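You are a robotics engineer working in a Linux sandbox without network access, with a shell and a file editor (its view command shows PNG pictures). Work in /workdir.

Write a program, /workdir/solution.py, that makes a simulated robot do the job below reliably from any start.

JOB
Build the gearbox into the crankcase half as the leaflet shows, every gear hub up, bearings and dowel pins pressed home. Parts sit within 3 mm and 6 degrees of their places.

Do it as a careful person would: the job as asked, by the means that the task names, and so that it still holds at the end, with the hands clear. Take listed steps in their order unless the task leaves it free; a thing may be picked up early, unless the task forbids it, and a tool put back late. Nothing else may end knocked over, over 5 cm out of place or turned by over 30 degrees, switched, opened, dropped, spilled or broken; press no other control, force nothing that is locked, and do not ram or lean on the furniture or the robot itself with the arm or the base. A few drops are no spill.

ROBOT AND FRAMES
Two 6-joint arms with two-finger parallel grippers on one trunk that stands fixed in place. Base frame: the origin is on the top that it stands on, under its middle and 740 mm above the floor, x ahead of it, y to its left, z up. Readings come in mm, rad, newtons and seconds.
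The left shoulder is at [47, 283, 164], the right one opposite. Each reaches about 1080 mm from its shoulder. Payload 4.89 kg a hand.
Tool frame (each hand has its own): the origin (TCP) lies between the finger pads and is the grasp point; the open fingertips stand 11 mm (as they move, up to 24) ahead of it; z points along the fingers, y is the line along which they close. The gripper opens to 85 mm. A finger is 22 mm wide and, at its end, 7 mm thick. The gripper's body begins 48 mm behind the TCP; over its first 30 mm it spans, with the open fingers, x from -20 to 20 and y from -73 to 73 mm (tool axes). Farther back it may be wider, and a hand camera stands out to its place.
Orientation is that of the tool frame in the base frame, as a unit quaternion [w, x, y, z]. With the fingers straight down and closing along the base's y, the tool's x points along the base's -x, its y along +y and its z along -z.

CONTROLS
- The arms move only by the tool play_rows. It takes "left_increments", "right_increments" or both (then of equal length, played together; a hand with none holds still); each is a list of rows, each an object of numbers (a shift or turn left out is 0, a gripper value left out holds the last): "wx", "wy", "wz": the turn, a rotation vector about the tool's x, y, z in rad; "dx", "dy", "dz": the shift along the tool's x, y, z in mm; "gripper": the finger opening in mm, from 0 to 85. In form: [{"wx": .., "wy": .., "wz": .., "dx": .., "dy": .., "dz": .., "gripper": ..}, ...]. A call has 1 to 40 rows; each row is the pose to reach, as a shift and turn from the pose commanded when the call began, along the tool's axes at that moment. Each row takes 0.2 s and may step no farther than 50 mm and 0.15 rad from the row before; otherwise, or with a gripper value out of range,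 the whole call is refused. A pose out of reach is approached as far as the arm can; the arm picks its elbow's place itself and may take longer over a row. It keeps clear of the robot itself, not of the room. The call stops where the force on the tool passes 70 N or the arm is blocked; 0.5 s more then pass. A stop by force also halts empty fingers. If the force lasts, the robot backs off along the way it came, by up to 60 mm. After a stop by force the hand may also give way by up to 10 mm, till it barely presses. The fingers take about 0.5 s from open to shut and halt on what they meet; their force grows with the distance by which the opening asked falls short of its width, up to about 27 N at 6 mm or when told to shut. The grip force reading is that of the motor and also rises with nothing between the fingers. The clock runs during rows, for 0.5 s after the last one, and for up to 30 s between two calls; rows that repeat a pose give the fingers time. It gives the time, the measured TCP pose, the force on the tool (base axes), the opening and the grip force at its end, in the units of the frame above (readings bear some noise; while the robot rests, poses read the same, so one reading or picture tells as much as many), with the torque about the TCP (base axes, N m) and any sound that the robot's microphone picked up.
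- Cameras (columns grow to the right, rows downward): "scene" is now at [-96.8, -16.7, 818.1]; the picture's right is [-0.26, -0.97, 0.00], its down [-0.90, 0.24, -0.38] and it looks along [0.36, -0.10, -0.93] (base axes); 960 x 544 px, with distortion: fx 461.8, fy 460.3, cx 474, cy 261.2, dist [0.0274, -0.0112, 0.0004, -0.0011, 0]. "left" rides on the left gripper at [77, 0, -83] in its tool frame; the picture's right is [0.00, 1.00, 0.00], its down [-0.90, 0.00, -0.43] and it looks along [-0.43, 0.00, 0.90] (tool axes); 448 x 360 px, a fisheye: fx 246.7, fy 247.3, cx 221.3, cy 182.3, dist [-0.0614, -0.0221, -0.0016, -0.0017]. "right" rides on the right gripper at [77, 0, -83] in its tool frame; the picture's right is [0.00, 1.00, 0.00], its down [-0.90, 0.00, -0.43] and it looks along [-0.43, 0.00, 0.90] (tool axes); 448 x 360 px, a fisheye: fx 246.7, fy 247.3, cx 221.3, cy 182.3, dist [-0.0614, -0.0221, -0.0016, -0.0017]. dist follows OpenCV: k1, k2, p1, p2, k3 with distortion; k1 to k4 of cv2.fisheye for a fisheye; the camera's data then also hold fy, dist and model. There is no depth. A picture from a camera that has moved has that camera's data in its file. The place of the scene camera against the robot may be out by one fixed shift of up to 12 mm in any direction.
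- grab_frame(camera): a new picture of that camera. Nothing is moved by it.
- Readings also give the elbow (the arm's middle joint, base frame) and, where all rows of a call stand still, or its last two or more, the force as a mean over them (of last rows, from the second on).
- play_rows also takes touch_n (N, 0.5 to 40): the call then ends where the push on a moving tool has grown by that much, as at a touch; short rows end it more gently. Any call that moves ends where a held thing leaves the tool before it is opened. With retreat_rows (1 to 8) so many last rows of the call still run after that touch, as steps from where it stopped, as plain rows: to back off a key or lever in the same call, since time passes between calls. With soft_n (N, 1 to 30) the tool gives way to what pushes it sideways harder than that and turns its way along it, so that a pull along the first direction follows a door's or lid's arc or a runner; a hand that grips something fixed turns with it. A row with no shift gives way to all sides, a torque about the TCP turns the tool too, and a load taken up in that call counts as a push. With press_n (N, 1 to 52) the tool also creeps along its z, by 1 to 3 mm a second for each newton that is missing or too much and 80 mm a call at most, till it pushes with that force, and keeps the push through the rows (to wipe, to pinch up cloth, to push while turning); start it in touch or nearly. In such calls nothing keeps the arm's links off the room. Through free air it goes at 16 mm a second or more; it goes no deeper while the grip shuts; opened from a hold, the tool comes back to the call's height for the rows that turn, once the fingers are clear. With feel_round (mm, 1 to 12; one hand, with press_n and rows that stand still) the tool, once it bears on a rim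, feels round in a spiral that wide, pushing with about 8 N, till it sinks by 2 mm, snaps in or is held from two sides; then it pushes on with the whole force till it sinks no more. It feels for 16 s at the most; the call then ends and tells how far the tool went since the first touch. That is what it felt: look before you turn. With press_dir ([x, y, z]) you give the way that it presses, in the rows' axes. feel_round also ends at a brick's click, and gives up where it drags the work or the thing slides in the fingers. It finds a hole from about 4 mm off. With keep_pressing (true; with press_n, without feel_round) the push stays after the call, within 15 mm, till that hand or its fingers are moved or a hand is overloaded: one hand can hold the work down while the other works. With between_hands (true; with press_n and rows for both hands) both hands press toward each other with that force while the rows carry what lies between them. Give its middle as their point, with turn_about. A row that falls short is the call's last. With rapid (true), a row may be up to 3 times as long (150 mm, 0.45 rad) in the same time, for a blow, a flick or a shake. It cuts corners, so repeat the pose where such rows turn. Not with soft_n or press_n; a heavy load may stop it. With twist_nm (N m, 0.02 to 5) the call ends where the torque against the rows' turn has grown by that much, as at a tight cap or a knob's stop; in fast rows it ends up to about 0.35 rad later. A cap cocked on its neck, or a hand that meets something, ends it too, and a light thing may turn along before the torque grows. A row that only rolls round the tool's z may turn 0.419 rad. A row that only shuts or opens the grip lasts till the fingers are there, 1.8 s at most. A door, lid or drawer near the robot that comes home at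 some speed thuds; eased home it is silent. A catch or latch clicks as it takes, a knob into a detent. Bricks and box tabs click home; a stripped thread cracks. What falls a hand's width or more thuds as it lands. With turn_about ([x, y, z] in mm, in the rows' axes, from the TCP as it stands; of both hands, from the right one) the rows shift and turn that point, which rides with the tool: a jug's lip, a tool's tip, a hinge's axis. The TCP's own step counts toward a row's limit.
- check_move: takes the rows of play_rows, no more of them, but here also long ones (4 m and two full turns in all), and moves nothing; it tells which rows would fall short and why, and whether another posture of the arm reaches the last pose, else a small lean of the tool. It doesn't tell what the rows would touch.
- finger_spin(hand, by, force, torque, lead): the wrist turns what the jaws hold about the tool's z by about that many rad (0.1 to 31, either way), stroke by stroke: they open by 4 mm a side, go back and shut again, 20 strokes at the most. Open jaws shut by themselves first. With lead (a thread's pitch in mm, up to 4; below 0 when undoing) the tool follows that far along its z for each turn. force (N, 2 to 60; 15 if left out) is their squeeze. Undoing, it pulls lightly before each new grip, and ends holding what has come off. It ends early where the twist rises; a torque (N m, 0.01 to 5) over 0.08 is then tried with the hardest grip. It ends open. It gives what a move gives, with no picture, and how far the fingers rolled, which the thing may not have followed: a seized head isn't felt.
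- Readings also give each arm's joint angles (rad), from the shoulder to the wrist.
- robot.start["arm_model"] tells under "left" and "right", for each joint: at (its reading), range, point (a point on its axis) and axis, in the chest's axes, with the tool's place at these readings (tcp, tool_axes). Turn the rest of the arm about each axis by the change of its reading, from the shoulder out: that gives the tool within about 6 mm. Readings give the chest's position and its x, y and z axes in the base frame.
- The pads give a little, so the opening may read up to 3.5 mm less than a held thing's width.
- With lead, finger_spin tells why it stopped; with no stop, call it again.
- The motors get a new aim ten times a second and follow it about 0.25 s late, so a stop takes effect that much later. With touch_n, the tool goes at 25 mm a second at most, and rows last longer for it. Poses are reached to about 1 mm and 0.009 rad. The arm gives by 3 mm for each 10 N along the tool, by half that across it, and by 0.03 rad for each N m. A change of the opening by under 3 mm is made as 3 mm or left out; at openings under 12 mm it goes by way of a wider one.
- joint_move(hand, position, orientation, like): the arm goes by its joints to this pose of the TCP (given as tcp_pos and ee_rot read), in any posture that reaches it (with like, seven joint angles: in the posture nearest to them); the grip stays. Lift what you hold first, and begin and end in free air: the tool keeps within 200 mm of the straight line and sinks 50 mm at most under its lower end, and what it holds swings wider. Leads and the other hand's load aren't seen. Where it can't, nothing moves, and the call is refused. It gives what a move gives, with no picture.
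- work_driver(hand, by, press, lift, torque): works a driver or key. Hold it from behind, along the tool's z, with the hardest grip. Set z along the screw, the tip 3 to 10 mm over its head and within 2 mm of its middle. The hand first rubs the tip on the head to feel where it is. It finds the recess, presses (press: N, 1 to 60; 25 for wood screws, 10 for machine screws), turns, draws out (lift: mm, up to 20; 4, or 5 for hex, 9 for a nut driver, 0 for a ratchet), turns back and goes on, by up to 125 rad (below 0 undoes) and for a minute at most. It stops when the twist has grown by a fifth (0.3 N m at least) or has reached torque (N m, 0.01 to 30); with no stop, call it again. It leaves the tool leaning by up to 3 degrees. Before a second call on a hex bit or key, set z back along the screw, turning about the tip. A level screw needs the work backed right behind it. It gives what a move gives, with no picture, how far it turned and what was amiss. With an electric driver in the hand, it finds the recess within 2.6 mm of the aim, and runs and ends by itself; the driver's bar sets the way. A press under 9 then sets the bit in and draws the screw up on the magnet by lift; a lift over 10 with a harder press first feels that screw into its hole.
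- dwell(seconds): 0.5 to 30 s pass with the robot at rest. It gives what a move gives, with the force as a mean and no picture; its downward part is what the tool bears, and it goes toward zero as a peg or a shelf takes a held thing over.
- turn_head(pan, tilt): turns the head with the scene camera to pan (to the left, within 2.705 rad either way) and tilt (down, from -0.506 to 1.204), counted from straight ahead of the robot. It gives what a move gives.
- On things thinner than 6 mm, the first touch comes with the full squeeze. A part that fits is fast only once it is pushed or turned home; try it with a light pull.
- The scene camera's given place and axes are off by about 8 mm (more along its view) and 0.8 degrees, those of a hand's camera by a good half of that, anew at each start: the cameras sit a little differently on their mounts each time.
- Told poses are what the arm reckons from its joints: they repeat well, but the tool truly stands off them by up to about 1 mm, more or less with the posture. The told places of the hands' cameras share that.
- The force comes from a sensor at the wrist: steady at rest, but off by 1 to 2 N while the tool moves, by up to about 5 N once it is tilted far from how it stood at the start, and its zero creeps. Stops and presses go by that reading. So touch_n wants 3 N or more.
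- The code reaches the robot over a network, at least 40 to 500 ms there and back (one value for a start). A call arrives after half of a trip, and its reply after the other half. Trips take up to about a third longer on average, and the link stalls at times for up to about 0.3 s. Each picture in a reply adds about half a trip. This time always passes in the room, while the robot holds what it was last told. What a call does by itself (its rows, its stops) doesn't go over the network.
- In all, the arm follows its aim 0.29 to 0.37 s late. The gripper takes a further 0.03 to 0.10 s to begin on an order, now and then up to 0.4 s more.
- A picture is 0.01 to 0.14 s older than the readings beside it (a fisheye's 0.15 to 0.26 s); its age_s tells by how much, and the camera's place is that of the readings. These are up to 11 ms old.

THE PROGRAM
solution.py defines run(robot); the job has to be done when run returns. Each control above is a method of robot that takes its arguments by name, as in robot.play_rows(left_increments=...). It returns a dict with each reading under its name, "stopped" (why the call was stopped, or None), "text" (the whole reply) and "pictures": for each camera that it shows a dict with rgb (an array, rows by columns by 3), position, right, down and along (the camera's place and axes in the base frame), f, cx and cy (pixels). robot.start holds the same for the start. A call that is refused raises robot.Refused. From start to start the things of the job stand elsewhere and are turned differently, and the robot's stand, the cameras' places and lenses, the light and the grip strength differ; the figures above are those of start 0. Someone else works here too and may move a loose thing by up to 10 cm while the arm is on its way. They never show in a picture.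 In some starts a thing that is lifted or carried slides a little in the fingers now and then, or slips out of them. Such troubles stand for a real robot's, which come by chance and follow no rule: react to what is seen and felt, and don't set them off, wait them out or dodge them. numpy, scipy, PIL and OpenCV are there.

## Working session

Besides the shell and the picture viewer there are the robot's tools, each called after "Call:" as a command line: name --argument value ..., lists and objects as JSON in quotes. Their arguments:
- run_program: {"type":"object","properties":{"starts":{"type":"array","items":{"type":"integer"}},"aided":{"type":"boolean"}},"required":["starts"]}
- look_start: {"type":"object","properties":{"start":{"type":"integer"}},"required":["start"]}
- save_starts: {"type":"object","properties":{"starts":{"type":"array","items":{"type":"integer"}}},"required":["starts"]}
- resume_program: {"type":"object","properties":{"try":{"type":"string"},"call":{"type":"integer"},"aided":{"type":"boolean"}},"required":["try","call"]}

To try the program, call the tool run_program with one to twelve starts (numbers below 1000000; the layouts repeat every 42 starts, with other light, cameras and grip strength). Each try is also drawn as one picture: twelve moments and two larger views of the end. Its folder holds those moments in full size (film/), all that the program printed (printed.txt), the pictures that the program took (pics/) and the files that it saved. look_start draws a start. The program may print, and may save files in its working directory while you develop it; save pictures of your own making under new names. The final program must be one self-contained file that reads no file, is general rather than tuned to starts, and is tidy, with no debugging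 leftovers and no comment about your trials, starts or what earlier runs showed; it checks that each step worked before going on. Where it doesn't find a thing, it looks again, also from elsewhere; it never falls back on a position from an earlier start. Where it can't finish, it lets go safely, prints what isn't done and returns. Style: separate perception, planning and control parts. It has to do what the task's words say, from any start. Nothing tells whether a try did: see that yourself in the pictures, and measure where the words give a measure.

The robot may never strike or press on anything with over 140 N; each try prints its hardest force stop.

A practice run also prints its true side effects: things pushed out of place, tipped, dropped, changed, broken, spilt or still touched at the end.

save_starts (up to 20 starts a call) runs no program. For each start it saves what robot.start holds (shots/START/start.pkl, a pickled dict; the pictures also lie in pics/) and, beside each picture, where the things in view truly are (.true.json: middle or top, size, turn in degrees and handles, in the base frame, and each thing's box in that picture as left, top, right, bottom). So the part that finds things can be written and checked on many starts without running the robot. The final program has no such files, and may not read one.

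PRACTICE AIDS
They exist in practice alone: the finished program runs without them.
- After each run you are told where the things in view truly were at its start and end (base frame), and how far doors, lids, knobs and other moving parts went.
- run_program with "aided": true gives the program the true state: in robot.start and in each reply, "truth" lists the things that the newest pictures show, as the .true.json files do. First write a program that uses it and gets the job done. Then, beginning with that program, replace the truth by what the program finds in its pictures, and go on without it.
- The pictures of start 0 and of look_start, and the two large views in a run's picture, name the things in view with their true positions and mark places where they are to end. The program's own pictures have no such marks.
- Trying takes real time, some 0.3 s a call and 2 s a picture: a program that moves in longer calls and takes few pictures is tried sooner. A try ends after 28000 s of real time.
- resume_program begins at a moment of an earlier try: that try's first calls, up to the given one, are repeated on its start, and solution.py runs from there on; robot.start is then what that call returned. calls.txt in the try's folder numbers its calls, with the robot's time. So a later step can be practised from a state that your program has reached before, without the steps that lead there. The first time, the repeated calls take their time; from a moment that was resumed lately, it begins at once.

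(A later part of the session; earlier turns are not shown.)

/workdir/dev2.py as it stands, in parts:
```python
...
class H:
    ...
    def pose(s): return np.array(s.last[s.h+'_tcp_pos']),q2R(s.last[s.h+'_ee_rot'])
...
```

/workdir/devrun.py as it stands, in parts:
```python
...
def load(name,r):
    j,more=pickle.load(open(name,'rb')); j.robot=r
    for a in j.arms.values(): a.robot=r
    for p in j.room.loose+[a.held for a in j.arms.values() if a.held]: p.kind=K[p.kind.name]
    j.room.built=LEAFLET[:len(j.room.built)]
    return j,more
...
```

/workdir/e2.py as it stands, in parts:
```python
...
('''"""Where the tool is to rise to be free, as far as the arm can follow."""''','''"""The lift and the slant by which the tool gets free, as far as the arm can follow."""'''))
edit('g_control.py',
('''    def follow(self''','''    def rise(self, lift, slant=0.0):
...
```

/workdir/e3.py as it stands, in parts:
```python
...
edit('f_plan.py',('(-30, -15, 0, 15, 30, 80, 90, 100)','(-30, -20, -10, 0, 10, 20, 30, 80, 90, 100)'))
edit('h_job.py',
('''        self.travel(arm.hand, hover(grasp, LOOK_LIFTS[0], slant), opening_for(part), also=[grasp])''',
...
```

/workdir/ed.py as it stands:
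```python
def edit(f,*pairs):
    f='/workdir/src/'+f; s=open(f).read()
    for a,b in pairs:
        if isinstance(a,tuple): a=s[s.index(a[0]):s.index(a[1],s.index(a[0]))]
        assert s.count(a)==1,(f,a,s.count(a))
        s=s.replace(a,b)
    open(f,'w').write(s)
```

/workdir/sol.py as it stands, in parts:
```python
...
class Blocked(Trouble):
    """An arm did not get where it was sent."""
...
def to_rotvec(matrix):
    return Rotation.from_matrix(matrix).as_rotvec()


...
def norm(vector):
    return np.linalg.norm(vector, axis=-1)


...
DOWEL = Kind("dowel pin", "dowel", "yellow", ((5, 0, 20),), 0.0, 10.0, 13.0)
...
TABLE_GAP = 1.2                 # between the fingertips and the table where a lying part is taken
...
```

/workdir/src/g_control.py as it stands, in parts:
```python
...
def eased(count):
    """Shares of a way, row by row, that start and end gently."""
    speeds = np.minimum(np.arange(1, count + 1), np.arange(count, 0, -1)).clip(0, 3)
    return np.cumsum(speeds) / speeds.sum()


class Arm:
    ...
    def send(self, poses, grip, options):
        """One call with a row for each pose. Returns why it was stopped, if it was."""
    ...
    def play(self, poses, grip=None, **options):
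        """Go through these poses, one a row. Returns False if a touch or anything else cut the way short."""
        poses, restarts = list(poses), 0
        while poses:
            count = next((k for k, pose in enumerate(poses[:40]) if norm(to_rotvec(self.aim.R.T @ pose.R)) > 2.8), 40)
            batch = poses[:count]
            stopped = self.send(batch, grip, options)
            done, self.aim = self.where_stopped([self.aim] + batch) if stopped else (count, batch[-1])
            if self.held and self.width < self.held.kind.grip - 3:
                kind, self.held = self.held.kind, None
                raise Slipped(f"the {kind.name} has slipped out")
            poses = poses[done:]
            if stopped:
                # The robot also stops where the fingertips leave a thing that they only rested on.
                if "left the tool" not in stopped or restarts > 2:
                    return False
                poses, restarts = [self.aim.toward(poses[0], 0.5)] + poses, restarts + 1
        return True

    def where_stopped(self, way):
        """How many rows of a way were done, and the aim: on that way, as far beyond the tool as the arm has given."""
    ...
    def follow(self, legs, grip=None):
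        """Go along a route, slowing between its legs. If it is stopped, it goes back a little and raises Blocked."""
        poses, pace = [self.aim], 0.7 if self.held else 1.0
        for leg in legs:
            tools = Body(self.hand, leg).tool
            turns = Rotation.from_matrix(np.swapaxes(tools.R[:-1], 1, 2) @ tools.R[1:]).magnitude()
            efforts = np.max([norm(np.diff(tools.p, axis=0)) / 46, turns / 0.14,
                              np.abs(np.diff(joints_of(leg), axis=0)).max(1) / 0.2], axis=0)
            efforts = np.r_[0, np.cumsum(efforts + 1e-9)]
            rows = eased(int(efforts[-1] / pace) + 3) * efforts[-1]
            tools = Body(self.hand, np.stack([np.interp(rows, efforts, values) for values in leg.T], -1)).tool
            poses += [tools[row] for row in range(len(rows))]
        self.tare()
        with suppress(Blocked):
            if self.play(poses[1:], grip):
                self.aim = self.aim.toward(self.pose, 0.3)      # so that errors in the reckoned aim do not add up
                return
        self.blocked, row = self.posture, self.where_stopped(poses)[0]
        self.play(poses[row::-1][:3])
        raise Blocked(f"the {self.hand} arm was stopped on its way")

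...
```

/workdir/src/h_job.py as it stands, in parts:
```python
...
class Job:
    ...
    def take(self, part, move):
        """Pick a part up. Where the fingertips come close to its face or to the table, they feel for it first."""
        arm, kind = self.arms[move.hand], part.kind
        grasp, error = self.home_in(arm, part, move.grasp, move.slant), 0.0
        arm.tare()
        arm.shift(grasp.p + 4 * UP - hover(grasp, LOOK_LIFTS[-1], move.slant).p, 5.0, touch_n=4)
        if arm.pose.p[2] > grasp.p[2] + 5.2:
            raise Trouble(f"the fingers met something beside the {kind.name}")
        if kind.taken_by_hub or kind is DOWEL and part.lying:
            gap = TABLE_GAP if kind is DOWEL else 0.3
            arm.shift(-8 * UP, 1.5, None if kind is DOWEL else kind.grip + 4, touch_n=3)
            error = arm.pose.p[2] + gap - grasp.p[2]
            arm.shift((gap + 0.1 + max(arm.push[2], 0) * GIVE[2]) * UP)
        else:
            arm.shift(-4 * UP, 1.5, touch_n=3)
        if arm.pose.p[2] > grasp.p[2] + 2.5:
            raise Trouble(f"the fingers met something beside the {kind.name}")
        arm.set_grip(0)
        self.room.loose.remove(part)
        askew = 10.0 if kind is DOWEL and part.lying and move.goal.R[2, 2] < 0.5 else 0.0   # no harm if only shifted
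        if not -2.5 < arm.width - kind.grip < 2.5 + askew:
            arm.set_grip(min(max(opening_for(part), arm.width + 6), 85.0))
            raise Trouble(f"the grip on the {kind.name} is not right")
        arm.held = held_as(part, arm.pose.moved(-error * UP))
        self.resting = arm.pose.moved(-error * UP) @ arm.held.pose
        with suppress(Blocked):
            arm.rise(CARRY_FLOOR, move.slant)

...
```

```bash
cd /workdir && cat src/d_parts.py src/c_picture.py
```

```text
# ---- the parts

AKIN = {"black": ["silver"], "metal": ["silver"], "silver": ["metal"]}      # faces that may show a colour too


def ramp(values, low, high):
    return np.clip((values - low) / (high - low), 0, 1)


def colour_maps(picture):
    """How surely each pixel is of each of the parts' colours, judged against the green table round it."""
    shades, usable = blur(picture.shades, 0.6), picture.usable > 0
    small = lambda image: cv2.resize(image, None, fx=0.25, fy=0.25, interpolation=cv2.INTER_AREA)
    spread = lambda image: cv2.resize(blur(image, 3) + 0.1 * blur(image, 14), usable.shape[::-1])
    greenish = usable & (shades[..., 1] > 0.17)
    table = np.median(shades[greenish], axis=0) if greenish.any() else np.zeros(3)
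    for darkest in (-1.0, -0.35):
        bright, green, warm = np.moveaxis(shades - table, -1, 0)
        bare = (usable & (np.abs(green) < 0.11) & (np.abs(warm) < 0.2) & (bright > darkest)).astype(np.float32) + 1e-5
        table = spread(small(shades * bare[..., None])) / spread(small(bare))[..., None]
    bright, green, warm = np.moveaxis(shades - table, -1, 0)
    grey, tinted = ramp(-green, 0.08, 0.2), ramp(warm, 0.22, 0.48)
    neutral = (1 - tinted) * ramp(warm, -0.4, -0.22)
    reddish = ramp(-green, 0.0, 0.12)
    glare = ramp(picture.rgb.min(2), 190, 240)
    return {"black": neutral * np.maximum(grey * ramp(-bright, -0.3, 0.1), ramp(-bright, 0.35, 0.7)),
            "silver": neutral * grey * ramp(bright, -0.4, 0.0),
            "metal": neutral * np.maximum(grey, ramp(-bright, 0.35, 0.7)),
            "orange": np.maximum(tinted * reddish, 0.6 * glare),
            "yellow": np.maximum(tinted * (1 - reddish), 0.6 * glare),
            "blue": grey * ramp(-warm, 0.2, 0.4)}


def faces(part, eye):
    """What is seen of a part from above, from the back on: (colour or None, points, whether to take their hull)."""
    kind, colour = part.kind, part.kind.colour
    disc = lambda paint, radius, z: (paint, circle(radius) + z * UP, False)
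    wall = lambda paint, radius, low, high: (paint, np.vstack([circle(radius) + z * UP for z in (low, high)]), True)
    radius, top = kind.radius, kind.height
    if kind.family == "gear":
        hub = kind.slices[1][0]
        dark = colour if colour == "black" else None
        return [wall(None, radius + 0.8, 0, 10), wall(dark, radius - 1.4, 0, 10), disc(None, radius + 1.0, 10),
                disc(colour, radius - 1.0, 10), wall(dark, hub, 10, top), disc(colour, hub, top),
                disc(None if dark else "steel", kind.bore, top)]
    if kind.family == "bearing":
        ring = 0.22 * (radius - kind.bore)
        return [wall(None, radius, 0, top), disc("steel", radius, top), disc(colour, radius - ring, top),
                disc("steel", kind.bore + 1.3 * ring, top), disc("steel", kind.bore, top)]
    if kind.jaws:
        outer = kind.jaws + 5.3
        arc = lambda size, start, end: size * heading(np.linspace(start, end, 14)) + [FORK_REACH, 0, 0]
        root = np.pi - np.arcsin(6 / outer)
        half = np.vstack([[0, 6, 0], arc(outer, root, 80 * DEG), arc(kind.jaws, 80 * DEG, np.pi)])
        blade = np.vstack([half, half[::-1] @ MIRROR])
        return [(None, blade, False), (None, blade + FORK_BLADE / 2 * UP, False), (colour, blade + FORK_BLADE * UP, False),
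                wall(None, radius, 0, top), disc(colour, radius, top), disc(None, kind.bore, top)]
    if kind is DRUM:
        spigot, body, crown = kind.slices
        if part.lying:
            # The end that faces the eye mirrors the table.
            far, near, end = (spigot, crown, top) if (eye - part.middle) @ part.pose.R[:, 2] > 0 else (crown, spigot, 0)
            return [wall("silver", *far), wall("metal", *body), wall("silver", *near), disc(None, near[0], end)]
        star = circle(1.0, 48) * np.tile([15.2, 14.6, 11.0, 9.8, 9.4, 9.8, 11.0, 14.6], 6)[:, None] + top * UP
        return [wall(None, *spigot), wall("metal", *body), disc("metal", radius, body[2]), ("silver", star, False)]
    if kind is BLOCK:
        square = circle(kind.grip / np.sqrt(2), 4) @ rot(2, np.pi / 4)
        return [(None, np.vstack([square, square + top * UP]), True), (colour, square + top * UP, False),
                disc(None, kind.bore, top)]
    return [wall(None, radius, 0, top), wall(colour, radius - 1.2, 0, top)]


def face_level(part):
    """The height of a part's most telling face."""
    if part.lying:
        return part.middle[2]
    return part.pose.p[2] + (FORK_BLADE if part.kind.jaws else 10.0 if part.kind.family == "gear" else part.kind.height)


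def outlines(picture, part, step):
    """A part's faces as the camera would see them: their colours, numbered outlines, and a grid round them."""
    level, paints, shapes = face_level(part), [], []
    for paint, points, hull in faces(part, picture.pose.p):
        outline = picture.onto_level(part.pose.apply(points), level)[:, :2]
        paints.append(paint)
        shapes.append((len(paints), cv2.convexHull(outline.astype(np.float32))[:, 0] if hull else outline))
    points = np.vstack([outline for _, outline in shapes])
    return paints, shapes, Grid((points.min(0) + points.max(0)) / 2, np.ptp(points, axis=0) / 2 + 6, step, level)


def match_colours(picture, part, reach):
    """The part, shifted within reach to where its colours fit best and end at its outline; that fit is its score."""
    pixel = picture.pixel_size(part.middle)
    paints, shapes, grid = outlines(picture, part, float(np.clip(0.8 * pixel, 0.7, 1.4)))
    masks = grid.paint(shapes, len(paints))
    area = lambda *chosen: sum(mask for mask, paint in zip(masks, paints) if paint in chosen)
    cells = int(reach / grid.step) + 1
    points = grid.widened(cells).points()
    seen = picture.sees(points).astype(np.float32)
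    total = lambda image, weights: cv2.matchTemplate(image, weights, cv2.TM_CCORR)
    colours = set(paints) & set(picture.colours)
    fit, in_view = 0.0, 1.0
    for colour in colours:
        own, allowed = area(colour), area(colour, None, *AKIN.get(colour, ()))
        found = picture.sample(picture.colours[colour], points) * seen
        inside, outside = own * (1.04 - blur(own, 2.0 / grid.step)), (1 - allowed) * blur(allowed, 2.2 / grid.step)
        for sign, weights in ((1, inside), (-1, outside)):
            visible = total(seen, weights) + 1e-3
            fit = fit + sign * total(found, weights) / visible / len(colours)
            in_view = np.minimum(in_view, visible / (weights.sum() + 1e-3))
    score, place = peak(fit * ramp(in_view, 0.25, 0.6))
    return Part(part.kind, part.pose.moved(at_height((place - cells) * grid.step, 0)), score, pixel)


def resting(kind, middle, yaw=0.0, lying=False):
    """A part on the table with its middle over this point."""
    if lying:
        return Part(kind, lying_pose(kind, middle, yaw))
    return Part(kind, level_pose(*(at_height(middle, 0) - 24 * bool(kind.jaws) * heading(yaw))[:2], yaw))


def turned(part, angle):
    """The part turned about the upright through its middle."""
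    return replace(part, pose=Pose(part.middle, rot(2, angle)) @ part.pose.moved(-part.middle))


def search(picture, kind, middle, reach):
    """The best match for a kind of part near a point, however it is turned."""
    tries = []
    if kind is not DOWEL:
        tries += [resting(kind, middle, yaw) for yaw in TURNS[:max(kind.period // 10, 1)]]
    if kind in (DOWEL, DRUM):
        tries += [resting(kind, middle, yaw, lying=True) for yaw in TURNS[:18 if kind is DOWEL else 36:2]]
    best = max((match_colours(picture, part, reach) for part in tries), key=lambda part: part.score)
    if best.score < 0.15:
        return best
    ways = [best, turned(best, np.pi)] if kind is DRUM and best.lying else [best]
    return max((follow_up(picture, part, 6.0, 9 * DEG) for part in ways), key=lambda part: part.score)


def follow_up(picture, part, reach, swing):
    """The best match for a part near its present pose."""
    angles = np.linspace(-swing, swing, 2 * int(swing / (4 * DEG)) + 1) if part.shows_yaw else [0.0]
    return max((match_colours(picture, turned(part, angle), reach) for angle in angles), key=lambda part: part.score)


def sharpen(picture, part, reach=2.5):
    """The part's pose to a fraction of a pixel, from its edges; with the share of them that it explains as its score."""
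    def shifted(part):
        _, shapes, grid = outlines(picture, part, 0.4)
        share, shift = best_shift(picture, shapes, grid, reach)
        return replace(part, pose=part.pose.moved(shift), score=share)

    if part.shows_yaw:
        for swing in np.array([3.0, 1.0]) * (DEG if part.kind.jaws else 2.5 * DEG):
            tries = [shifted(turned(part, angle)) for angle in (-swing, 0, swing)]
            place = peak(np.array([[each.score for each in tries]]))[1][0]
            part = turned(tries[round(place)], (place - round(place)) * swing)
    return shifted(part)


def recognise(picture, part, reach):
    """The part as a close picture shows it near where it is thought to lie; None if it is not there."""
    kind = part.kind
    # A standing dowel looks much like a lying one, so it counts as standing only just where it was stood.
    found = match_colours(picture, part, 5.0) if kind is DOWEL and not part.lying else None
    if found is None or not found.sure:
        found = search(picture, kind, part.middle, reach)
    rivals = [search(picture, rival, found.middle, 5.0) for rival in KINDS
              if rival is not kind and rival.colour == kind.colour and rival.family in (kind.family, "block")]
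    if found.score < max([0.48 if kind is DRUM and not found.lying else 0.4] + [rival.score for rival in rivals]):
        return None
    found = replace(sharpen(picture, found), score=found.score)
    return turned(found, np.pi) if kind is DOWEL and found.lying and np.cos(found.yaw - part.yaw) < 0 else found


# ---- the table as a whole

def open_table(picture, room, grid, coarsest=3.6, covered=()):
    """The cells of a grid that a picture shows finely enough, hidden by neither robot, crankcase nor leaflet."""
    hulls = [cv2.convexHull(picture.onto_level(solid, grid.z)[:, :2].astype(np.float32))[:, 0] for solid in room.solids()]
    hulls += [picture.onto_level(circle(radius + 5, 16) + [x, y, z], grid.z)[:, :2]
              for part in covered for x, y, radius, top in part.columns() for z in np.linspace(0, top, 3)]
    hidden = grid.paint([(1, np.clip(hull, -3e4, 3e4)) for hull in hulls], 1)[0] > 0
    points = grid.points()
    return picture.sees(points) & (picture.pixel_size(points) < coarsest) & ~hidden & room.on_table(points)


def sightings(picture, room, kinds, known, coarsest):
    """Everything in a picture, beside the known parts, that may be a part of these kinds."""
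    grid = room.table_grid(2.0)
    points, allowed, found = grid.points(), open_table(picture, room, grid, coarsest, known), []
    for colour in sorted({kind.colour for kind in kinds}):
        patches = blur(picture.sample(picture.colours[colour], points) * allowed, 1.5 / grid.step) > 0.35
        for *corner, width, height, cells in cv2.connectedComponentsWithStats(patches.astype(np.uint8))[2][1:]:
            middle = grid.place(*(np.add(corner, (width / 2, height / 2)) - 0.5))
            size = max(width, height) * grid.step
            for kind in kinds:
                span = 2 * kind.radius + 45 * bool(kind.jaws)
                if kind.colour == colour and cells * grid.step ** 2 > 3 * span and 0.6 * span < size < 200:
                    found.append(search(picture, kind, middle, max(size - span, 0) / 2 + 8))
    return [part for part in found if part.score > 0.3]


def in_plain_view(picture, room, part):
    """Whether a picture shows both a part's place and its top."""
    grid = Grid(part.middle, part.kind.radius + 20 * bool(part.kind.jaws), 4.0, 8.0)
    tall = [each for each in room.loose if each.kind is DRUM and part.kind is not DRUM]
    top = np.array([circle(radius + 3, 12) + [x, y, z] for x, y, radius, z in part.columns()])
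    return picture.sees(top).mean() > 0.8 and open_table(picture, room, grid, covered=tall).mean() > 0.7


def overlap(one, another):
    """How deep two parts would reach into each other."""
    return max(a[2] + b[2] - np.hypot(a[0] - b[0], a[1] - b[1]) for a in one.columns() for b in another.columns())


def judged(pictures, room, part):
    """A part checked in the pictures that show its place best: the sharpest match, with their mean score."""
    finest = sorted(pictures, key=lambda picture: picture.pixel_size(part.middle))
    views = [picture for picture in finest if picture.pixel_size(part.middle) < max(1.2 * part.pixel, 1.5)
             and in_plain_view(picture, room, part)][:3]
    views = [follow_up(picture, part, 7.0 if part.pixel < 1.8 else 20.0, 8 * DEG) for picture in views] or [part]
    score = np.average([view.score for view in views], weights=[view.pixel ** -2 for view in views])
    return replace(max(views, key=lambda view: view.score ** 2 / view.pixel), score=score)


def believed(room, part):
    """A poor match does not count where such sightings have come to nothing several times."""
    doubts = sum(each.kind is part.kind and norm(each.middle - part.middle) < 40 for each in room.doubted)
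    return part.sure or part.score > 0.33 and doubts < (3 if part.score > 0.45 else 1)


def likeliest(room, parts, kinds, known):
    """The known parts and the best of the others, one for each entry of kinds at most and no two in one place."""
    chosen = list(known)
    for part in sorted(parts, key=lambda part: -part.score - 0.25 * bool(part.kind.jaws)):
        if (believed(room, part) and kinds.count(part.kind) > sum(each.kind is part.kind for each in chosen)
                and all(overlap(part, each) < 7 for each in chosen)):
            chosen.append(part)
    return chosen


def take_stock(pictures, room, kinds, known=()):
    """The loose parts, brought up to date with these pictures; the known ones are kept as they are."""
    parts = likeliest(room, [judged(pictures, room, part) for part in room.loose if part not in known], kinds, known)
    for coarsest in (1.6, 3.6):
        for picture in pictures:
            sure = [part for part in parts if part.sure or part in known]
            wanted = [kind for kind in KINDS if kinds.count(kind) > sum(part.kind is kind for part in sure)]
            if wanted:
                seen = [judged(pictures, room, part) for part in sightings(picture, room, wanted, sure, coarsest)]
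                parts = likeliest(room, parts + seen, kinds, known)
    return parts


def find_leaflet(picture, room):
    """How well the white margin along the leaflet's foot and sides matches at best, and the leaflet's pose there."""
    grid = Grid(room.leaflet.p, (140, 260), 2.0)
    points = grid.widened(70).points()
    white = picture.sample(picture.colours["silver"] * ramp(blur(picture.shades[..., 0], 0.6), 4.2, 4.8), points)
    best = (-1.0, None)
    for yaw in np.arange(-12, 12.1, 1.5) * DEG:
        pose = room.leaflet @ level_pose(0, 0, yaw)
        sheet = lambda out: picture.onto_level(pose.apply(
            [(x, side * (LEAFLET_HALF + out), LEAFLET_SLOPE * max(x, 0))
             for x, side in ((-out, 1), (40, 1), (40, -1), (-out, -1))]))
        beside, margin, _ = grid.paint([(1, sheet(8)), (2, sheet(0)), (3, sheet(-8))], 3)
        pattern = margin / margin.sum() - beside / beside.sum()
        score, place = peak(cv2.matchTemplate(white * picture.sees(points), pattern, cv2.TM_CCORR))
        if score > best[0]:
            best = (score, pose.moved(at_height((place - 70) * grid.step, 0)))
    return best


# ======================================================================================
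# Perception
# ======================================================================================

# From the logarithms of red, green and blue to brightness, greenness and warmth.
SHADES = np.array([[0.3, 0.5, 0.2], [-1.0, 2.0, -1.0], [1.0, 0.0, -1.0]], np.float32).T


class Picture:
    """A picture with its camera: maps points of the room to pixels."""

    def __init__(self, data):
        self.rgb = np.asarray(data["rgb"], np.float32)
        self.focal = np.array([data["f"], data.get("fy", data["f"])], float)
        self.centre = np.array([data["cx"], data["cy"]], float)
        self.dist = np.array(data.get("dist", np.zeros(5)), float)
        self.fisheye = data.get("model") == "fisheye"
        u, _, v = np.linalg.svd(np.array([data["right"], data["down"], data["along"]], float).T)
        self.told = self.pose = Pose(np.array(data["position"], float), u @ v)
        self.shades = np.log(self.rgb + 12) @ SHADES
        self.usable = np.ones(self.rgb.shape[:2], np.uint8)
        if self.fisheye:
            rows, columns = np.indices(self.usable.shape)
            outer = np.hypot(columns - self.centre[0], rows - self.centre[1]) > 0.92 * self.centre[0]
            self.usable[outer & (blur(self.rgb.max(2), 1) < 9)] = 0
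            self.usable = cv2.erode(self.usable, np.ones((9, 9), np.uint8))

    @cached_property
    def colours(self):
        return colour_maps(self)

    def correct(self, mount):
        """Allow for the camera's error on its mount: a shift and a turn in its own axes."""
        self.pose = self.told @ Pose(mount[:3], from_rotvec(mount[3:]))
        return self

    def project(self, points):
        local = (np.asarray(points, float) - self.pose.p) @ self.pose.R
        x, y, z, k = local[..., 0], local[..., 1], local[..., 2], self.dist
        if self.fisheye:
            radius = np.hypot(x, y) + 1e-9
            angle = np.minimum(np.arctan2(radius, z), 1.35)
            a2 = angle ** 2
            scale = angle * (1 + a2 * (k[0] + a2 * (k[1] + a2 * (k[2] + a2 * k[3])))) / radius
            u, v = x * scale, y * scale
        else:
            z = np.maximum(z, np.hypot(x, y) / 1.6 + 1e-9)
            x, y = x / z, y / z
            r2 = x * x + y * y
            gain = 1 + r2 * (k[0] + r2 * (k[1] + r2 * k[4]))
            u = x * gain + 2 * k[2] * x * y + k[3] * (r2 + 2 * x * x)
            v = y * gain + k[2] * (r2 + 2 * y * y) + 2 * k[3] * x * y
        return np.stack([u, v], -1) * self.focal + self.centre

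    def sample(self, image, points, how=cv2.INTER_LINEAR):
        """Values of an image of this picture's size at an (n, m, 3) array of points."""
        return cv2.remap(image, self.project(points).astype(np.float32), None, how)

    def pixel_size(self, points):
        """About how many mm of a level face one pixel spans at these points."""
        rays = points - self.pose.p
        return norm(rays) ** 1.5 / np.sqrt(np.maximum(-rays[..., 2], 1)) / self.focal[0]

    def sees(self, points):
        return self.sample(self.usable, points, cv2.INTER_NEAREST) > 0

    def hide(self, centres, radii):
        """Mark what these balls cover as not to be used."""
        rays = centres - self.pose.p
        far = norm(rays)
        rays, spread = rays / far[:, None], np.arcsin(np.minimum(radii / far, 1))
        ahead = (np.arccos(rays @ self.pose.R[:, 2]) - spread < 1.1) & (radii < 0.9 * far)
        across = np.cross(rays, self.pose.R[:, 0] + 0.01)
        across /= norm(across)[:, None]
        rings = circle(1.0, 12)[:, :2] @ np.stack([across, np.cross(rays, across)], 1)
        rings = rays[:, None] * np.cos(spread)[:, None, None] + rings * np.sin(spread)[:, None, None]
        for ring in self.project(self.pose.p + 100 * rings[ahead]):
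            cv2.fillConvexPoly(self.usable, cv2.convexHull(ring.astype(np.int32)), 0)

    def onto_level(self, points, z=0.0):
        """Where points appear on the level plane at height z."""
        eye = self.pose.p
        rays = np.asarray(points, float) - eye
        return eye + rays * (z - eye[2]) / np.minimum(rays[..., 2:], -1.0)


def blur(image, sigma):
    return cv2.GaussianBlur(image, (0, 0), sigma)


def peak(scores):
    """The highest score of a map and its place, between cells."""
    row, column = np.unravel_index(np.argmax(scores), scores.shape)
    place = np.array([column, row], float)
    for axis, line in enumerate((scores[row, max(column - 1, 0):column + 2],
                                 scores[max(row - 1, 0):row + 2, column])):
        if len(line) == 3 and line[0] + line[2] < 2 * line[1]:
            place[axis] += 0.5 * (line[0] - line[2]) / (line[0] + line[2] - 2 * line[1])
    return float(scores[row, column]), place


def best_shift(picture, shapes, grid, reach):
    """The level shift, within reach, at which painted shapes of free colours explain most of a picture's edges.

    Returns the share that they explain, and the shift.
    """
    cells = int(reach / grid.step)
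    points = grid.widened(cells).points()
    seen = picture.sees(points).astype(np.float32)
    pixel, broad = picture.pixel_size(points[len(points) // 2, 0]) / grid.step, 2.5 / grid.step
    shades = picture.sample(picture.shades, points) * seen[..., None]
    shades = (shades - blur(shades, broad) / (blur(seen, broad)[..., None] + 1e-6)) * seen[..., None]
    masks = [blur(mask, 0.8 * pixel) for mask in grid.paint(shapes, max(label for label, _ in shapes))]
    masks = np.array([mask - blur(mask, broad) for mask in masks])
    inner = (slice(cells, -cells),) * 2
    flat = (masks * seen[inner]).reshape(len(masks), -1)
    unmix = np.linalg.inv(flat @ flat.T + 0.3 / grid.step ** 2 * np.eye(len(masks)))
    sums = np.array([[cv2.matchTemplate(shade, mask, cv2.TM_CCORR) for mask in masks] for shade in cv2.split(shades)])
    explained, place = peak(np.einsum("cixy,ij,cjxy->xy", sums, unmix, sums))
    return explained / (np.sum(shades[inner] ** 2) + 1e-6), at_height((place - cells) * grid.step, 0)


# ---- the crankcase

RIM_MATCH = 0.22    # the least score of a rim that is truly there


def rim_shapes(case):
    """The rim as seen from above: 1 its bright face, 2 the inside, 3 the bolt holes, 4 the dowel holes."""
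    discs = lambda label, places, radius: [(label, circle(radius)[:, :2] + place) for place in places]
    shapes = ([(1, rim_outline()), (2, rim_outline(RIM_WIDTH))] + discs(1, BOLT_HOLES, 6.6) + discs(1, DOWEL_HOLES, 9.5)
              + discs(3, BOLT_HOLES, 2.6) + discs(4, DOWEL_HOLES, 5.3))
    return [(label, outline @ case.R[:2, :2].T + case.p[:2]) for label, outline in shapes]


def find_rim(picture, middle, half, yaws, step):
    """How well the rim matches at best in one picture, and the crankcase's pose there."""
    ridges = lambda image: blur(image, 1.0 / step) - blur(image, 4.0 / step)
    grid = Grid(middle, np.add(half, 122), step, RIM_Z)
    points = grid.points()
    detail = ridges(np.log(picture.sample(picture.rgb.mean(2), points) + 8))
    detail = (np.tanh(detail / 0.06) * picture.sees(points)).astype(np.float32)
    best = (-1.0, None)
    for yaw in yaws:
        pattern = ridges(Grid((0, 0), 122, step).paint(rim_shapes(level_pose(0, 0, yaw)), 1)[0])
        score, place = peak(cv2.matchTemplate(detail, pattern / np.abs(pattern).sum(), cv2.TM_CCORR))
        if score > best[0]:
            best = (score, level_pose(*grid.place(*(place + len(pattern) // 2)), yaw))
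    return best


def find_bosses(picture, case, reach):
    """The rim's bosses near where this pose of the crankcase puts them: their places in the case and their pixels."""
    places, pixels, shapes = [], [], rim_shapes(case)
    for hole in BOLT_HOLES + DOWEL_HOLES:
        centre = case.apply(at_height(hole, RIM_Z))
        if picture.sees((centre + circle(7.0, 12))[None]).all():
            share, shift = best_shift(picture, shapes, Grid(centre, 11 if hole in DOWEL_HOLES else 9, 0.4, RIM_Z), reach)
            if share > 0.55 and np.abs(shift).max() < reach - 0.5:
                places.append(at_height(hole, RIM_Z))
                pixels.append(picture.project(centre + shift))
    return np.array(places), np.array(pixels)


def calibrate(pictures, case):
    """A hand camera's error on its mount and the crankcase's pose, from views of the rim all round."""
    rims = lambda mount: [find_rim(picture.correct(mount), case.p, 35, [case.yaw], 1.5) for picture in pictures]
    mount = max((np.r_[0, 0, depth, 0, 0, 0.0] for depth in range(-15, 16, 5)),
                key=lambda mount: sum(score for score, _ in rims(mount)))
    poses = [pose for _, pose in rims(mount)]
    for reach in (4.0, 2.5, 2.0):
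        seen = [(picture, *find_bosses(picture.correct(mount), pose, reach)) for picture, pose in zip(pictures, poses)]
        seen = [view for view in seen if len(view[1]) >= 3]
        if len(seen) < 3:
            raise Trouble("the crankcase's rim is not seen well enough")

        def errors(values):
            pose = level_pose(*values[6:])
            misses = [picture.correct(values[:6]).project(pose.apply(places)) - pixels
                      for picture, places, pixels in seen]
            return np.r_[np.concatenate(misses).ravel(), values[:3] / 10, values[3:6] / 0.015]

        fit = least_squares(errors, np.r_[mount, case.p[:2], case.yaw], loss="soft_l1", f_scale=0.5,
                            x_scale=[1, 1, 1, 0.005, 0.005, 0.005, 1, 1, 0.01])
        mount, case = fit.x[:6], level_pose(*fit.x[6:])
        poses = [case] * len(pictures)
    if np.median(np.abs(fit.fun)) > 0.7:
        raise Trouble("the views of the crankcase's rim disagree")
    return mount, case


def refit_case(picture, case):
    """The crankcase's pose as this one picture shows it, which takes out the arm's small errors."""
    places, pixels = find_bosses(picture, case, 3.0)
    if len(places) < 3:
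        return case
    errors = lambda values: np.r_[(picture.project((case @ level_pose(*values)).apply(places)) - pixels).ravel(),
                                  values / [6, 6, 0.01, 4]]
    fit = least_squares(errors, np.zeros(4), loss="soft_l1", f_scale=0.4, x_scale=[1, 1, 0.01, 1])
    return case @ level_pose(*fit.x)
```

```bash
cd /workdir && ls runs/024_start108; grep -n -i -B8 -A8 "force" runs/024_start108/calls.txt | grep -v "^--" | head -40 | cut -c1-260; grep -B12 -A6 "\[116\]" runs/029_start7/log.txt | cut -c1-250
```

```text
calls.txt
film
film.png
pics
printed.txt
solution.py
      [107] pic scene #33
dumped askew_1.pkl after call 107 t 222.7 cpu 29
large silver gear: left fit cost 0.4 at [103.9  -2.9   8.5] drop 0.0 tilt 0 cpu 1 t 222.7
      [108] l n21 [149.9, 31.8, 171.6] F [-0.1, 0.1, 0.1] w 39.9 t 229.5  
      [109] l n4 [103.2, -3.3, 109.4] F [0.5, -0.1, 0.3] w 39.9 t 231.1  
      [110] pic left #34
      [111] l n5 [104.5, -2.8, 65.6] F [0.1, -0.3, 0.3] w 39.9 t 233.5  
      [112] pic left #35
   found 0.8 [1.4 2.  0.5] False grasp z 33.7 n 16
      [113] l n6t4 [104.5, -3.2, 38.3] F [-0.1, -0.2, 0.8] w 39.9 t 236.2  
      [114] l n6t3 [104.5, -3.5, 33.7] F [0.2, -0.2, 0.4] w 33.8 t 238.0 TOUCH 
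      [115] l n1 [104.5, -3.5, 33.7] F [-0.1, -0.7, 0.3] w 33.8 t 239.0  
      [116] l n2 [104.7, -3.4, 34.1] F [-0.3, 0.1, 0.2] w 29.6 t 239.9 !!STOP stopped in row 1 (left hand): the force on the tool passed its limit at 70 N (the readings are from after the  
      [117] l n6 [104.8, -3.6, 109.3] F [0.0, -0.2, -2.9] w 29.6 t 241.9  
      [118] l n38 [279.8, 136.6, 165.5] F [-0.4, -0.4, 0.4] w 39.1 t 250.5  
      [119] l n4 [279.8, 136.6, 165.5] F [0.0, -0.3, 0.4] w 0.0 t 252.5  
      [120] pic left #36
DROP lasi 0.89 [-35.1 -85.8 169.3] -> [ -50.5 -356.3    9. ] 180 ASKEW
      [121] l n12 [152.8, 215.2, 592.6] F [-0.2, -0.3, 0.1] w 0.0 t 255.9  
```

View /workdir/runs/030_start110/film.png

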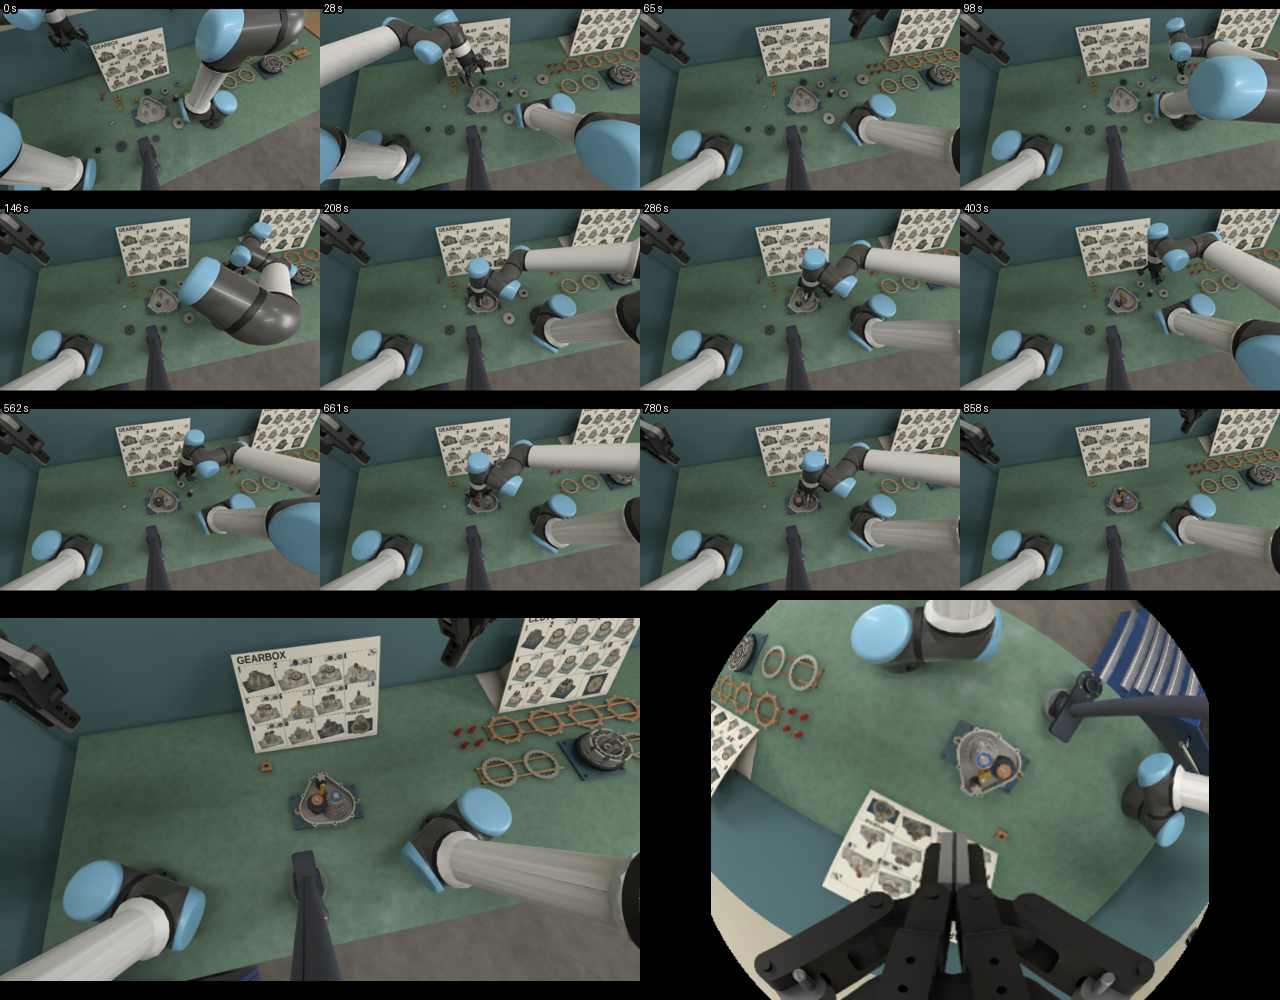

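```bash
cd /workdir && python - <<'E'
import pickle
for s in (110,26,108):
    shots,_=pickle.load(open(f'runs/030_start{s}/shots.pkl','rb'))
    print(s,[(i,x['cam'][0],len(x['truth'] or [])) for i,x in enumerate(shots)][-22:])
    print([t['name'] for t in shots[-2]['truth'] or []])
E
cat pics.py; tail -25 runs/030_start110/log.txt | cut -c1-150
```

```text
110 [(38, 'r', 16), (39, 'r', 16), (40, 'r', 15), (41, 'r', 15), (42, 'r', 16), (43, 'r', 16), (44, 'r', 16), (45, 'r', 16), (46, 'r', 16), (47, 'r', 16), (48, 'r', 16), (49, 'r', 16), (50, 'r', 16), (51, 'l', 16), (52, 'l', 16), (53, 'l', 16), (54, 'r', 16), (55, 'r', 0), (56, 'r', 0), (57, 'r', 0), (58, 'r', 0), (59, 's', 0)]
[]
26 [(38, 'r', 16), (39, 'r', 16), (40, 'r', 15), (41, 'r', 15), (42, 'r', 16), (43, 'r', 16), (44, 'r', 16), (45, 'r', 16), (46, 'r', 16), (47, 'r', 16), (48, 'r', 16), (49, 'r', 16), (50, 'r', 16), (51, 'l', 16), (52, 'l', 16), (53, 'l', 16), (54, 'r', 0), (55, 'r', 0), (56, 'r', 0), (57, 'r', 0), (58, 'r', 0), (59, 's', 0)]
[]
108 [(35, 'l', 16), (36, 'l', 16), (37, 'l', 16), (38, 'l', 16), (39, 'r', 15), (40, 'r', 15), (41, 'r', 16), (42, 'r', 15), (43, 'r', 15), (44, 'l', 16), (45, 'l', 16), (46, 'l', 16), (47, 'l', 16), (48, 'l', 16), (49, 'l', 16), (50, 'l', 16), (51, 'l', 0), (52, 'l', 16), (53, 'l', 16), (54, 'l', 16), (55, 'l', 16), (56, 's', 13)]
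['smallest black gear', 'largest silver gear', 'small black gear', 'large silver gear', 'large black gear', 'small silver gear', 'largest black gear', 'smallest silver gear', 'wide shift fork', 'narrow shift fork', 'shift drum', 'small ball bearing', 'large ball bearing', 'dowel pin', 'dowel pin', 'gearbox leaflet']
import sys,glob,cv2,numpy as np
from data import sheet,label
d='runs/'+sys.argv[1]; f=sorted(glob.glob(d+'/pics/*.png'),key=lambda f:int(f.split('/')[-1].split('_')[0]))
lo,hi=int(sys.argv[2]),int(sys.argv[3]); f=[x for x in f if lo<=int(x.split('/')[-1].split('_')[0])<=hi]
print(len(f))
sheet([label(cv2.resize((255*(cv2.imread(x)/255)**0.7).astype(np.uint8),(448,360)),x.split('/')[-1]) for x in f[:16]],4)
      [409] r n1 [219.8, -197.2, 80.3] F [-0.8, -0.9, 0.5] w 9.9 t 828.9  
      [410] r n1 [221.0, -197.5, 80.2] F [-0.6, -0.6, 0.6] w 9.9 t 829.9  
   inhand None None None
      [411] r n5t10 [221.1, -197.0, 70.4] F [-1.4, 1.8, 2.0] w 9.9 t 831.8  
      [412] r n1 [221.1, -196.9, 70.4] F [-1.3, -0.1, 1.0] w 9.9 t 832.8  
      [413] r n1t8 [221.1, -196.9, 70.3] F [-1.0, -0.5, 0.9] w 9.9 t 833.8  
      [414] r n1 [221.1, -196.9, 70.3] F [-1.0, -0.6, 0.7] w 9.9 t 834.8  
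      [415] r n2 [221.1, -196.9, 70.3] F [-1.3, -0.8, 0.7] w 18.3 t 836.2  
   lowered in 5 calls
      [416] r n4 [221.1, -197.0, 100.2] F [-1.0, -0.8, 0.3] w 18.3 t 837.9  
      [417] r n11 [203.8, -182.7, 103.7] F [-0.9, -1.1, 1.2] w 0.0 t 841.0  
      [418] pic right #58
      [419] r n1 [203.6, -182.7, 103.6] F [-0.8, -1.1, 0.9] w 0.0 t 842.3  
      [420] r n1 [204.6, -184.1, 103.5] F [-1.4, -0.8, 0.7] w 0.0 t 843.3  
      [421] r n4t4 [204.3, -184.0, 88.2] F [-0.9, -0.7, 1.2] w 0.0 t 844.9  
      [422] r n8t4 [204.5, -183.8, 85.3] F [-0.9, -0.6, 1.7] w 0.0 t 846.5 TOUCH 
   proud 1.1 [0.5 0.2 1. ]
      [423] r n9 [205.2, -183.2, 84.0] F [-8.2, -6.3, 33.8] w 0.0 t 849.2  snap
      [424] r n2 [205.3, -183.1, 83.9] F [-6.5, -5.1, 41.7] w 0.0 t 850.4  
      [425] r n4 [203.9, -184.0, 99.5] F [-0.9, -0.7, 0.4] w 0.0 t 852.0  
dumped job_15.pkl after call 425 t 852.0 cpu 71
      [426] l n3 [153.5, 216.5, 591.8] F [0.8, 0.3, -0.2] w 18.3 t 853.5  
      [427] r n16 [153.4, -216.9, 592.4] F [-1.3, -0.6, 0.1] w 0.0 t 857.5  
The gearbox is built.
      [428] pic scene #59
```

```bash
cd /workdir && python - <<'E'
from ed import edit
edit('g_control.py',
("""            count = next((k for k, pose in enumerate(poses[:40]) if norm(to_rotvec(self.aim.R.T @ pose.R)) > 2.8), 40)
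            batch = poses[:count]
            stopped = self.send(batch, grip, options)
            done, self.aim = self.where_stopped([self.aim] + batch) if stopped else (count, batch[-1])
""","""            batch = poses[:(len(poses) - 1) % 40 + 1]       # a long way pauses early, not close to its end
            batch = list(takewhile(lambda pose: norm(to_rotvec(self.aim.R.T @ pose.R)) < 2.8, batch))
            stopped = self.send(batch, grip, options)
            done, self.aim = self.where_stopped([self.aim] + batch) if stopped else (len(batch), batch[-1])
"""),
("""        \"\"\"Go along a route, slowing between its legs. If it is stopped, it goes back a little and raises Blocked.\"\"\"
        poses, pace = [self.aim], 0.7 if self.held else 1.0
""","""        \"\"\"Go along a route, slowing between its legs. If it is stopped, it goes back a little and raises Blocked.\"\"\"
        poses = [self.aim]
"""),
("""            rows = eased(int(efforts[-1] / pace) + 3) * efforts[-1]
""","""            count = int(efforts[-1] / (0.7 if self.held else 1.0)) + 3
            rows = eased(count) * efforts[-1]
            if self.held and len(legs) > 1 and leg is legs[-1]:     # a load does not linger over the crankcase
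                rows = np.linspace(0, efforts[-1], int(efforts[-1]) + 2)[1:]
"""))
edit('h_job.py',("gap = TABLE_GAP if kind is DOWEL else 0.3","gap = TABLE_GAP if kind is DOWEL else 0.5"))
E
python build.py; cat t16.py | head -40; ls runs/030_start21/*.pkl; grep dumped runs/030_start21/log.txt
```

```text
from t6 import *
import cv2
from data import sheet
ims=[]
for s in map(int,sys.argv[1:]):
    r=room_of(s); P=Planner(r); o=[]; P.hands=list(HANDS); im=np.full((560,620,3),255,np.uint8); px=lambda p:(int(310-(p[1]-r.case.p[1])*.65),int(270-(p[0]-r.case.p[0])*.65))
    for x,y,rad,_ in r.columns(): cv2.circle(im,px((x,y)),int(rad*.65),(120,120,120),1)
    cv2.polylines(im,[np.array([px(p) for p in r.case.apply(np.c_[rim_outline(),np.zeros(72)])])],True,(0,0,0))
    for c in ((60,420),(60,-420),(0,0)): cv2.circle(im,px(c),40,(0,0,0),2)
    for n,st in enumerate(LEAFLET):
        ps=[p for p in r.loose if p.kind is st.kind]
        if not ps: r.built.append(st); continue
        for _ in range(2):
            p,m=min(((p,P.best_move(p,st,[])) for p in ps),key=lambda c:c[1].cost if c[1] else 1e9); r.loose.remove(p)
            start=posture_of(m.hand,hover(m.grasp,CARRY_FLOOR,m.slant)); end=m.goal@m.held.pose.inverse()
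            tool=end.moved(((RIM_Z if st.kind is DOWEL else SHAFT_TOP)+12-m.goal.p[2] if m.fits else CARRY_FLOOR)*UP)
            idle=P.idle_postures(m.hand,[tool,end],P.parked[other(m.hand)][1],start)[0]; t=time.time()
            try: legs=P.carrying_route(m.hand,start,posture_of(m.hand,tool),idle,m.held)
            except NoWay: legs=None; o.append('NOWAY')
            t=time.time()-t
            if legs:
                L=[Body(m.hand,l).tool for l in legs]; L=[l.p+l.R@m.held.middle for l in L]
                for l,c in zip(L,((255,0,0),(0,0,0),(0,0,255))): cv2.polylines(im,[np.array([px(q) for q in l])],False,c,1,cv2.LINE_AA)
                cv2.putText(im,str(n),px(L[0][0]),0,.4,(0,100,0))
                c=(r.bare_round(L[0]*[1,1,0])-m.held.span); o.append(f"{'' if m.fits else 's'}{t:.1f}/{(norm(np.diff(L[0],axis=0))*(c[1:]<0)).sum():.0f}")
            else: o.append(f"[{short(st.kind)}{'' if m.fits else ' s'} NONE {t:.1f}]")
            if m.fits: break
            p.pose=m.goal; r.loose.append(p); ps=[p]
        r.built.append(st)
    print(s,' '.join(o),flush=True); ims.append(im)
if len(ims)<=4: sheet(ims,2)
runs/030_start21/events.pkl
runs/030_start21/job_0.pkl
runs/030_start21/job_1.pkl
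runs/030_start21/job_2.pkl
runs/030_start21/job_3.pkl
runs/030_start21/job_4.pkl
runs/030_start21/job_5.pkl
runs/030_start21/job_6.pkl
runs/030_start21/job_7.pkl
runs/030_start21/shots.pkl
dumped job_0.pkl after call 38 t 99.8 cpu 29
dumped job_1.pkl after call 60 t 144.8 cpu 32
dumped job_2.pkl after call 101 t 228.0 cpu 38
dumped job_3.pkl after call 125 t 277.2 cpu 42
dumped job_4.pkl after call 148 t 326.6 cpu 46
dumped job_5.pkl after call 174 t 377.5 cpu 51
dumped job_6.pkl after call 197 t 424.5 cpu 53
dumped job_7.pkl after call 222 t 474.7 cpu 56
```

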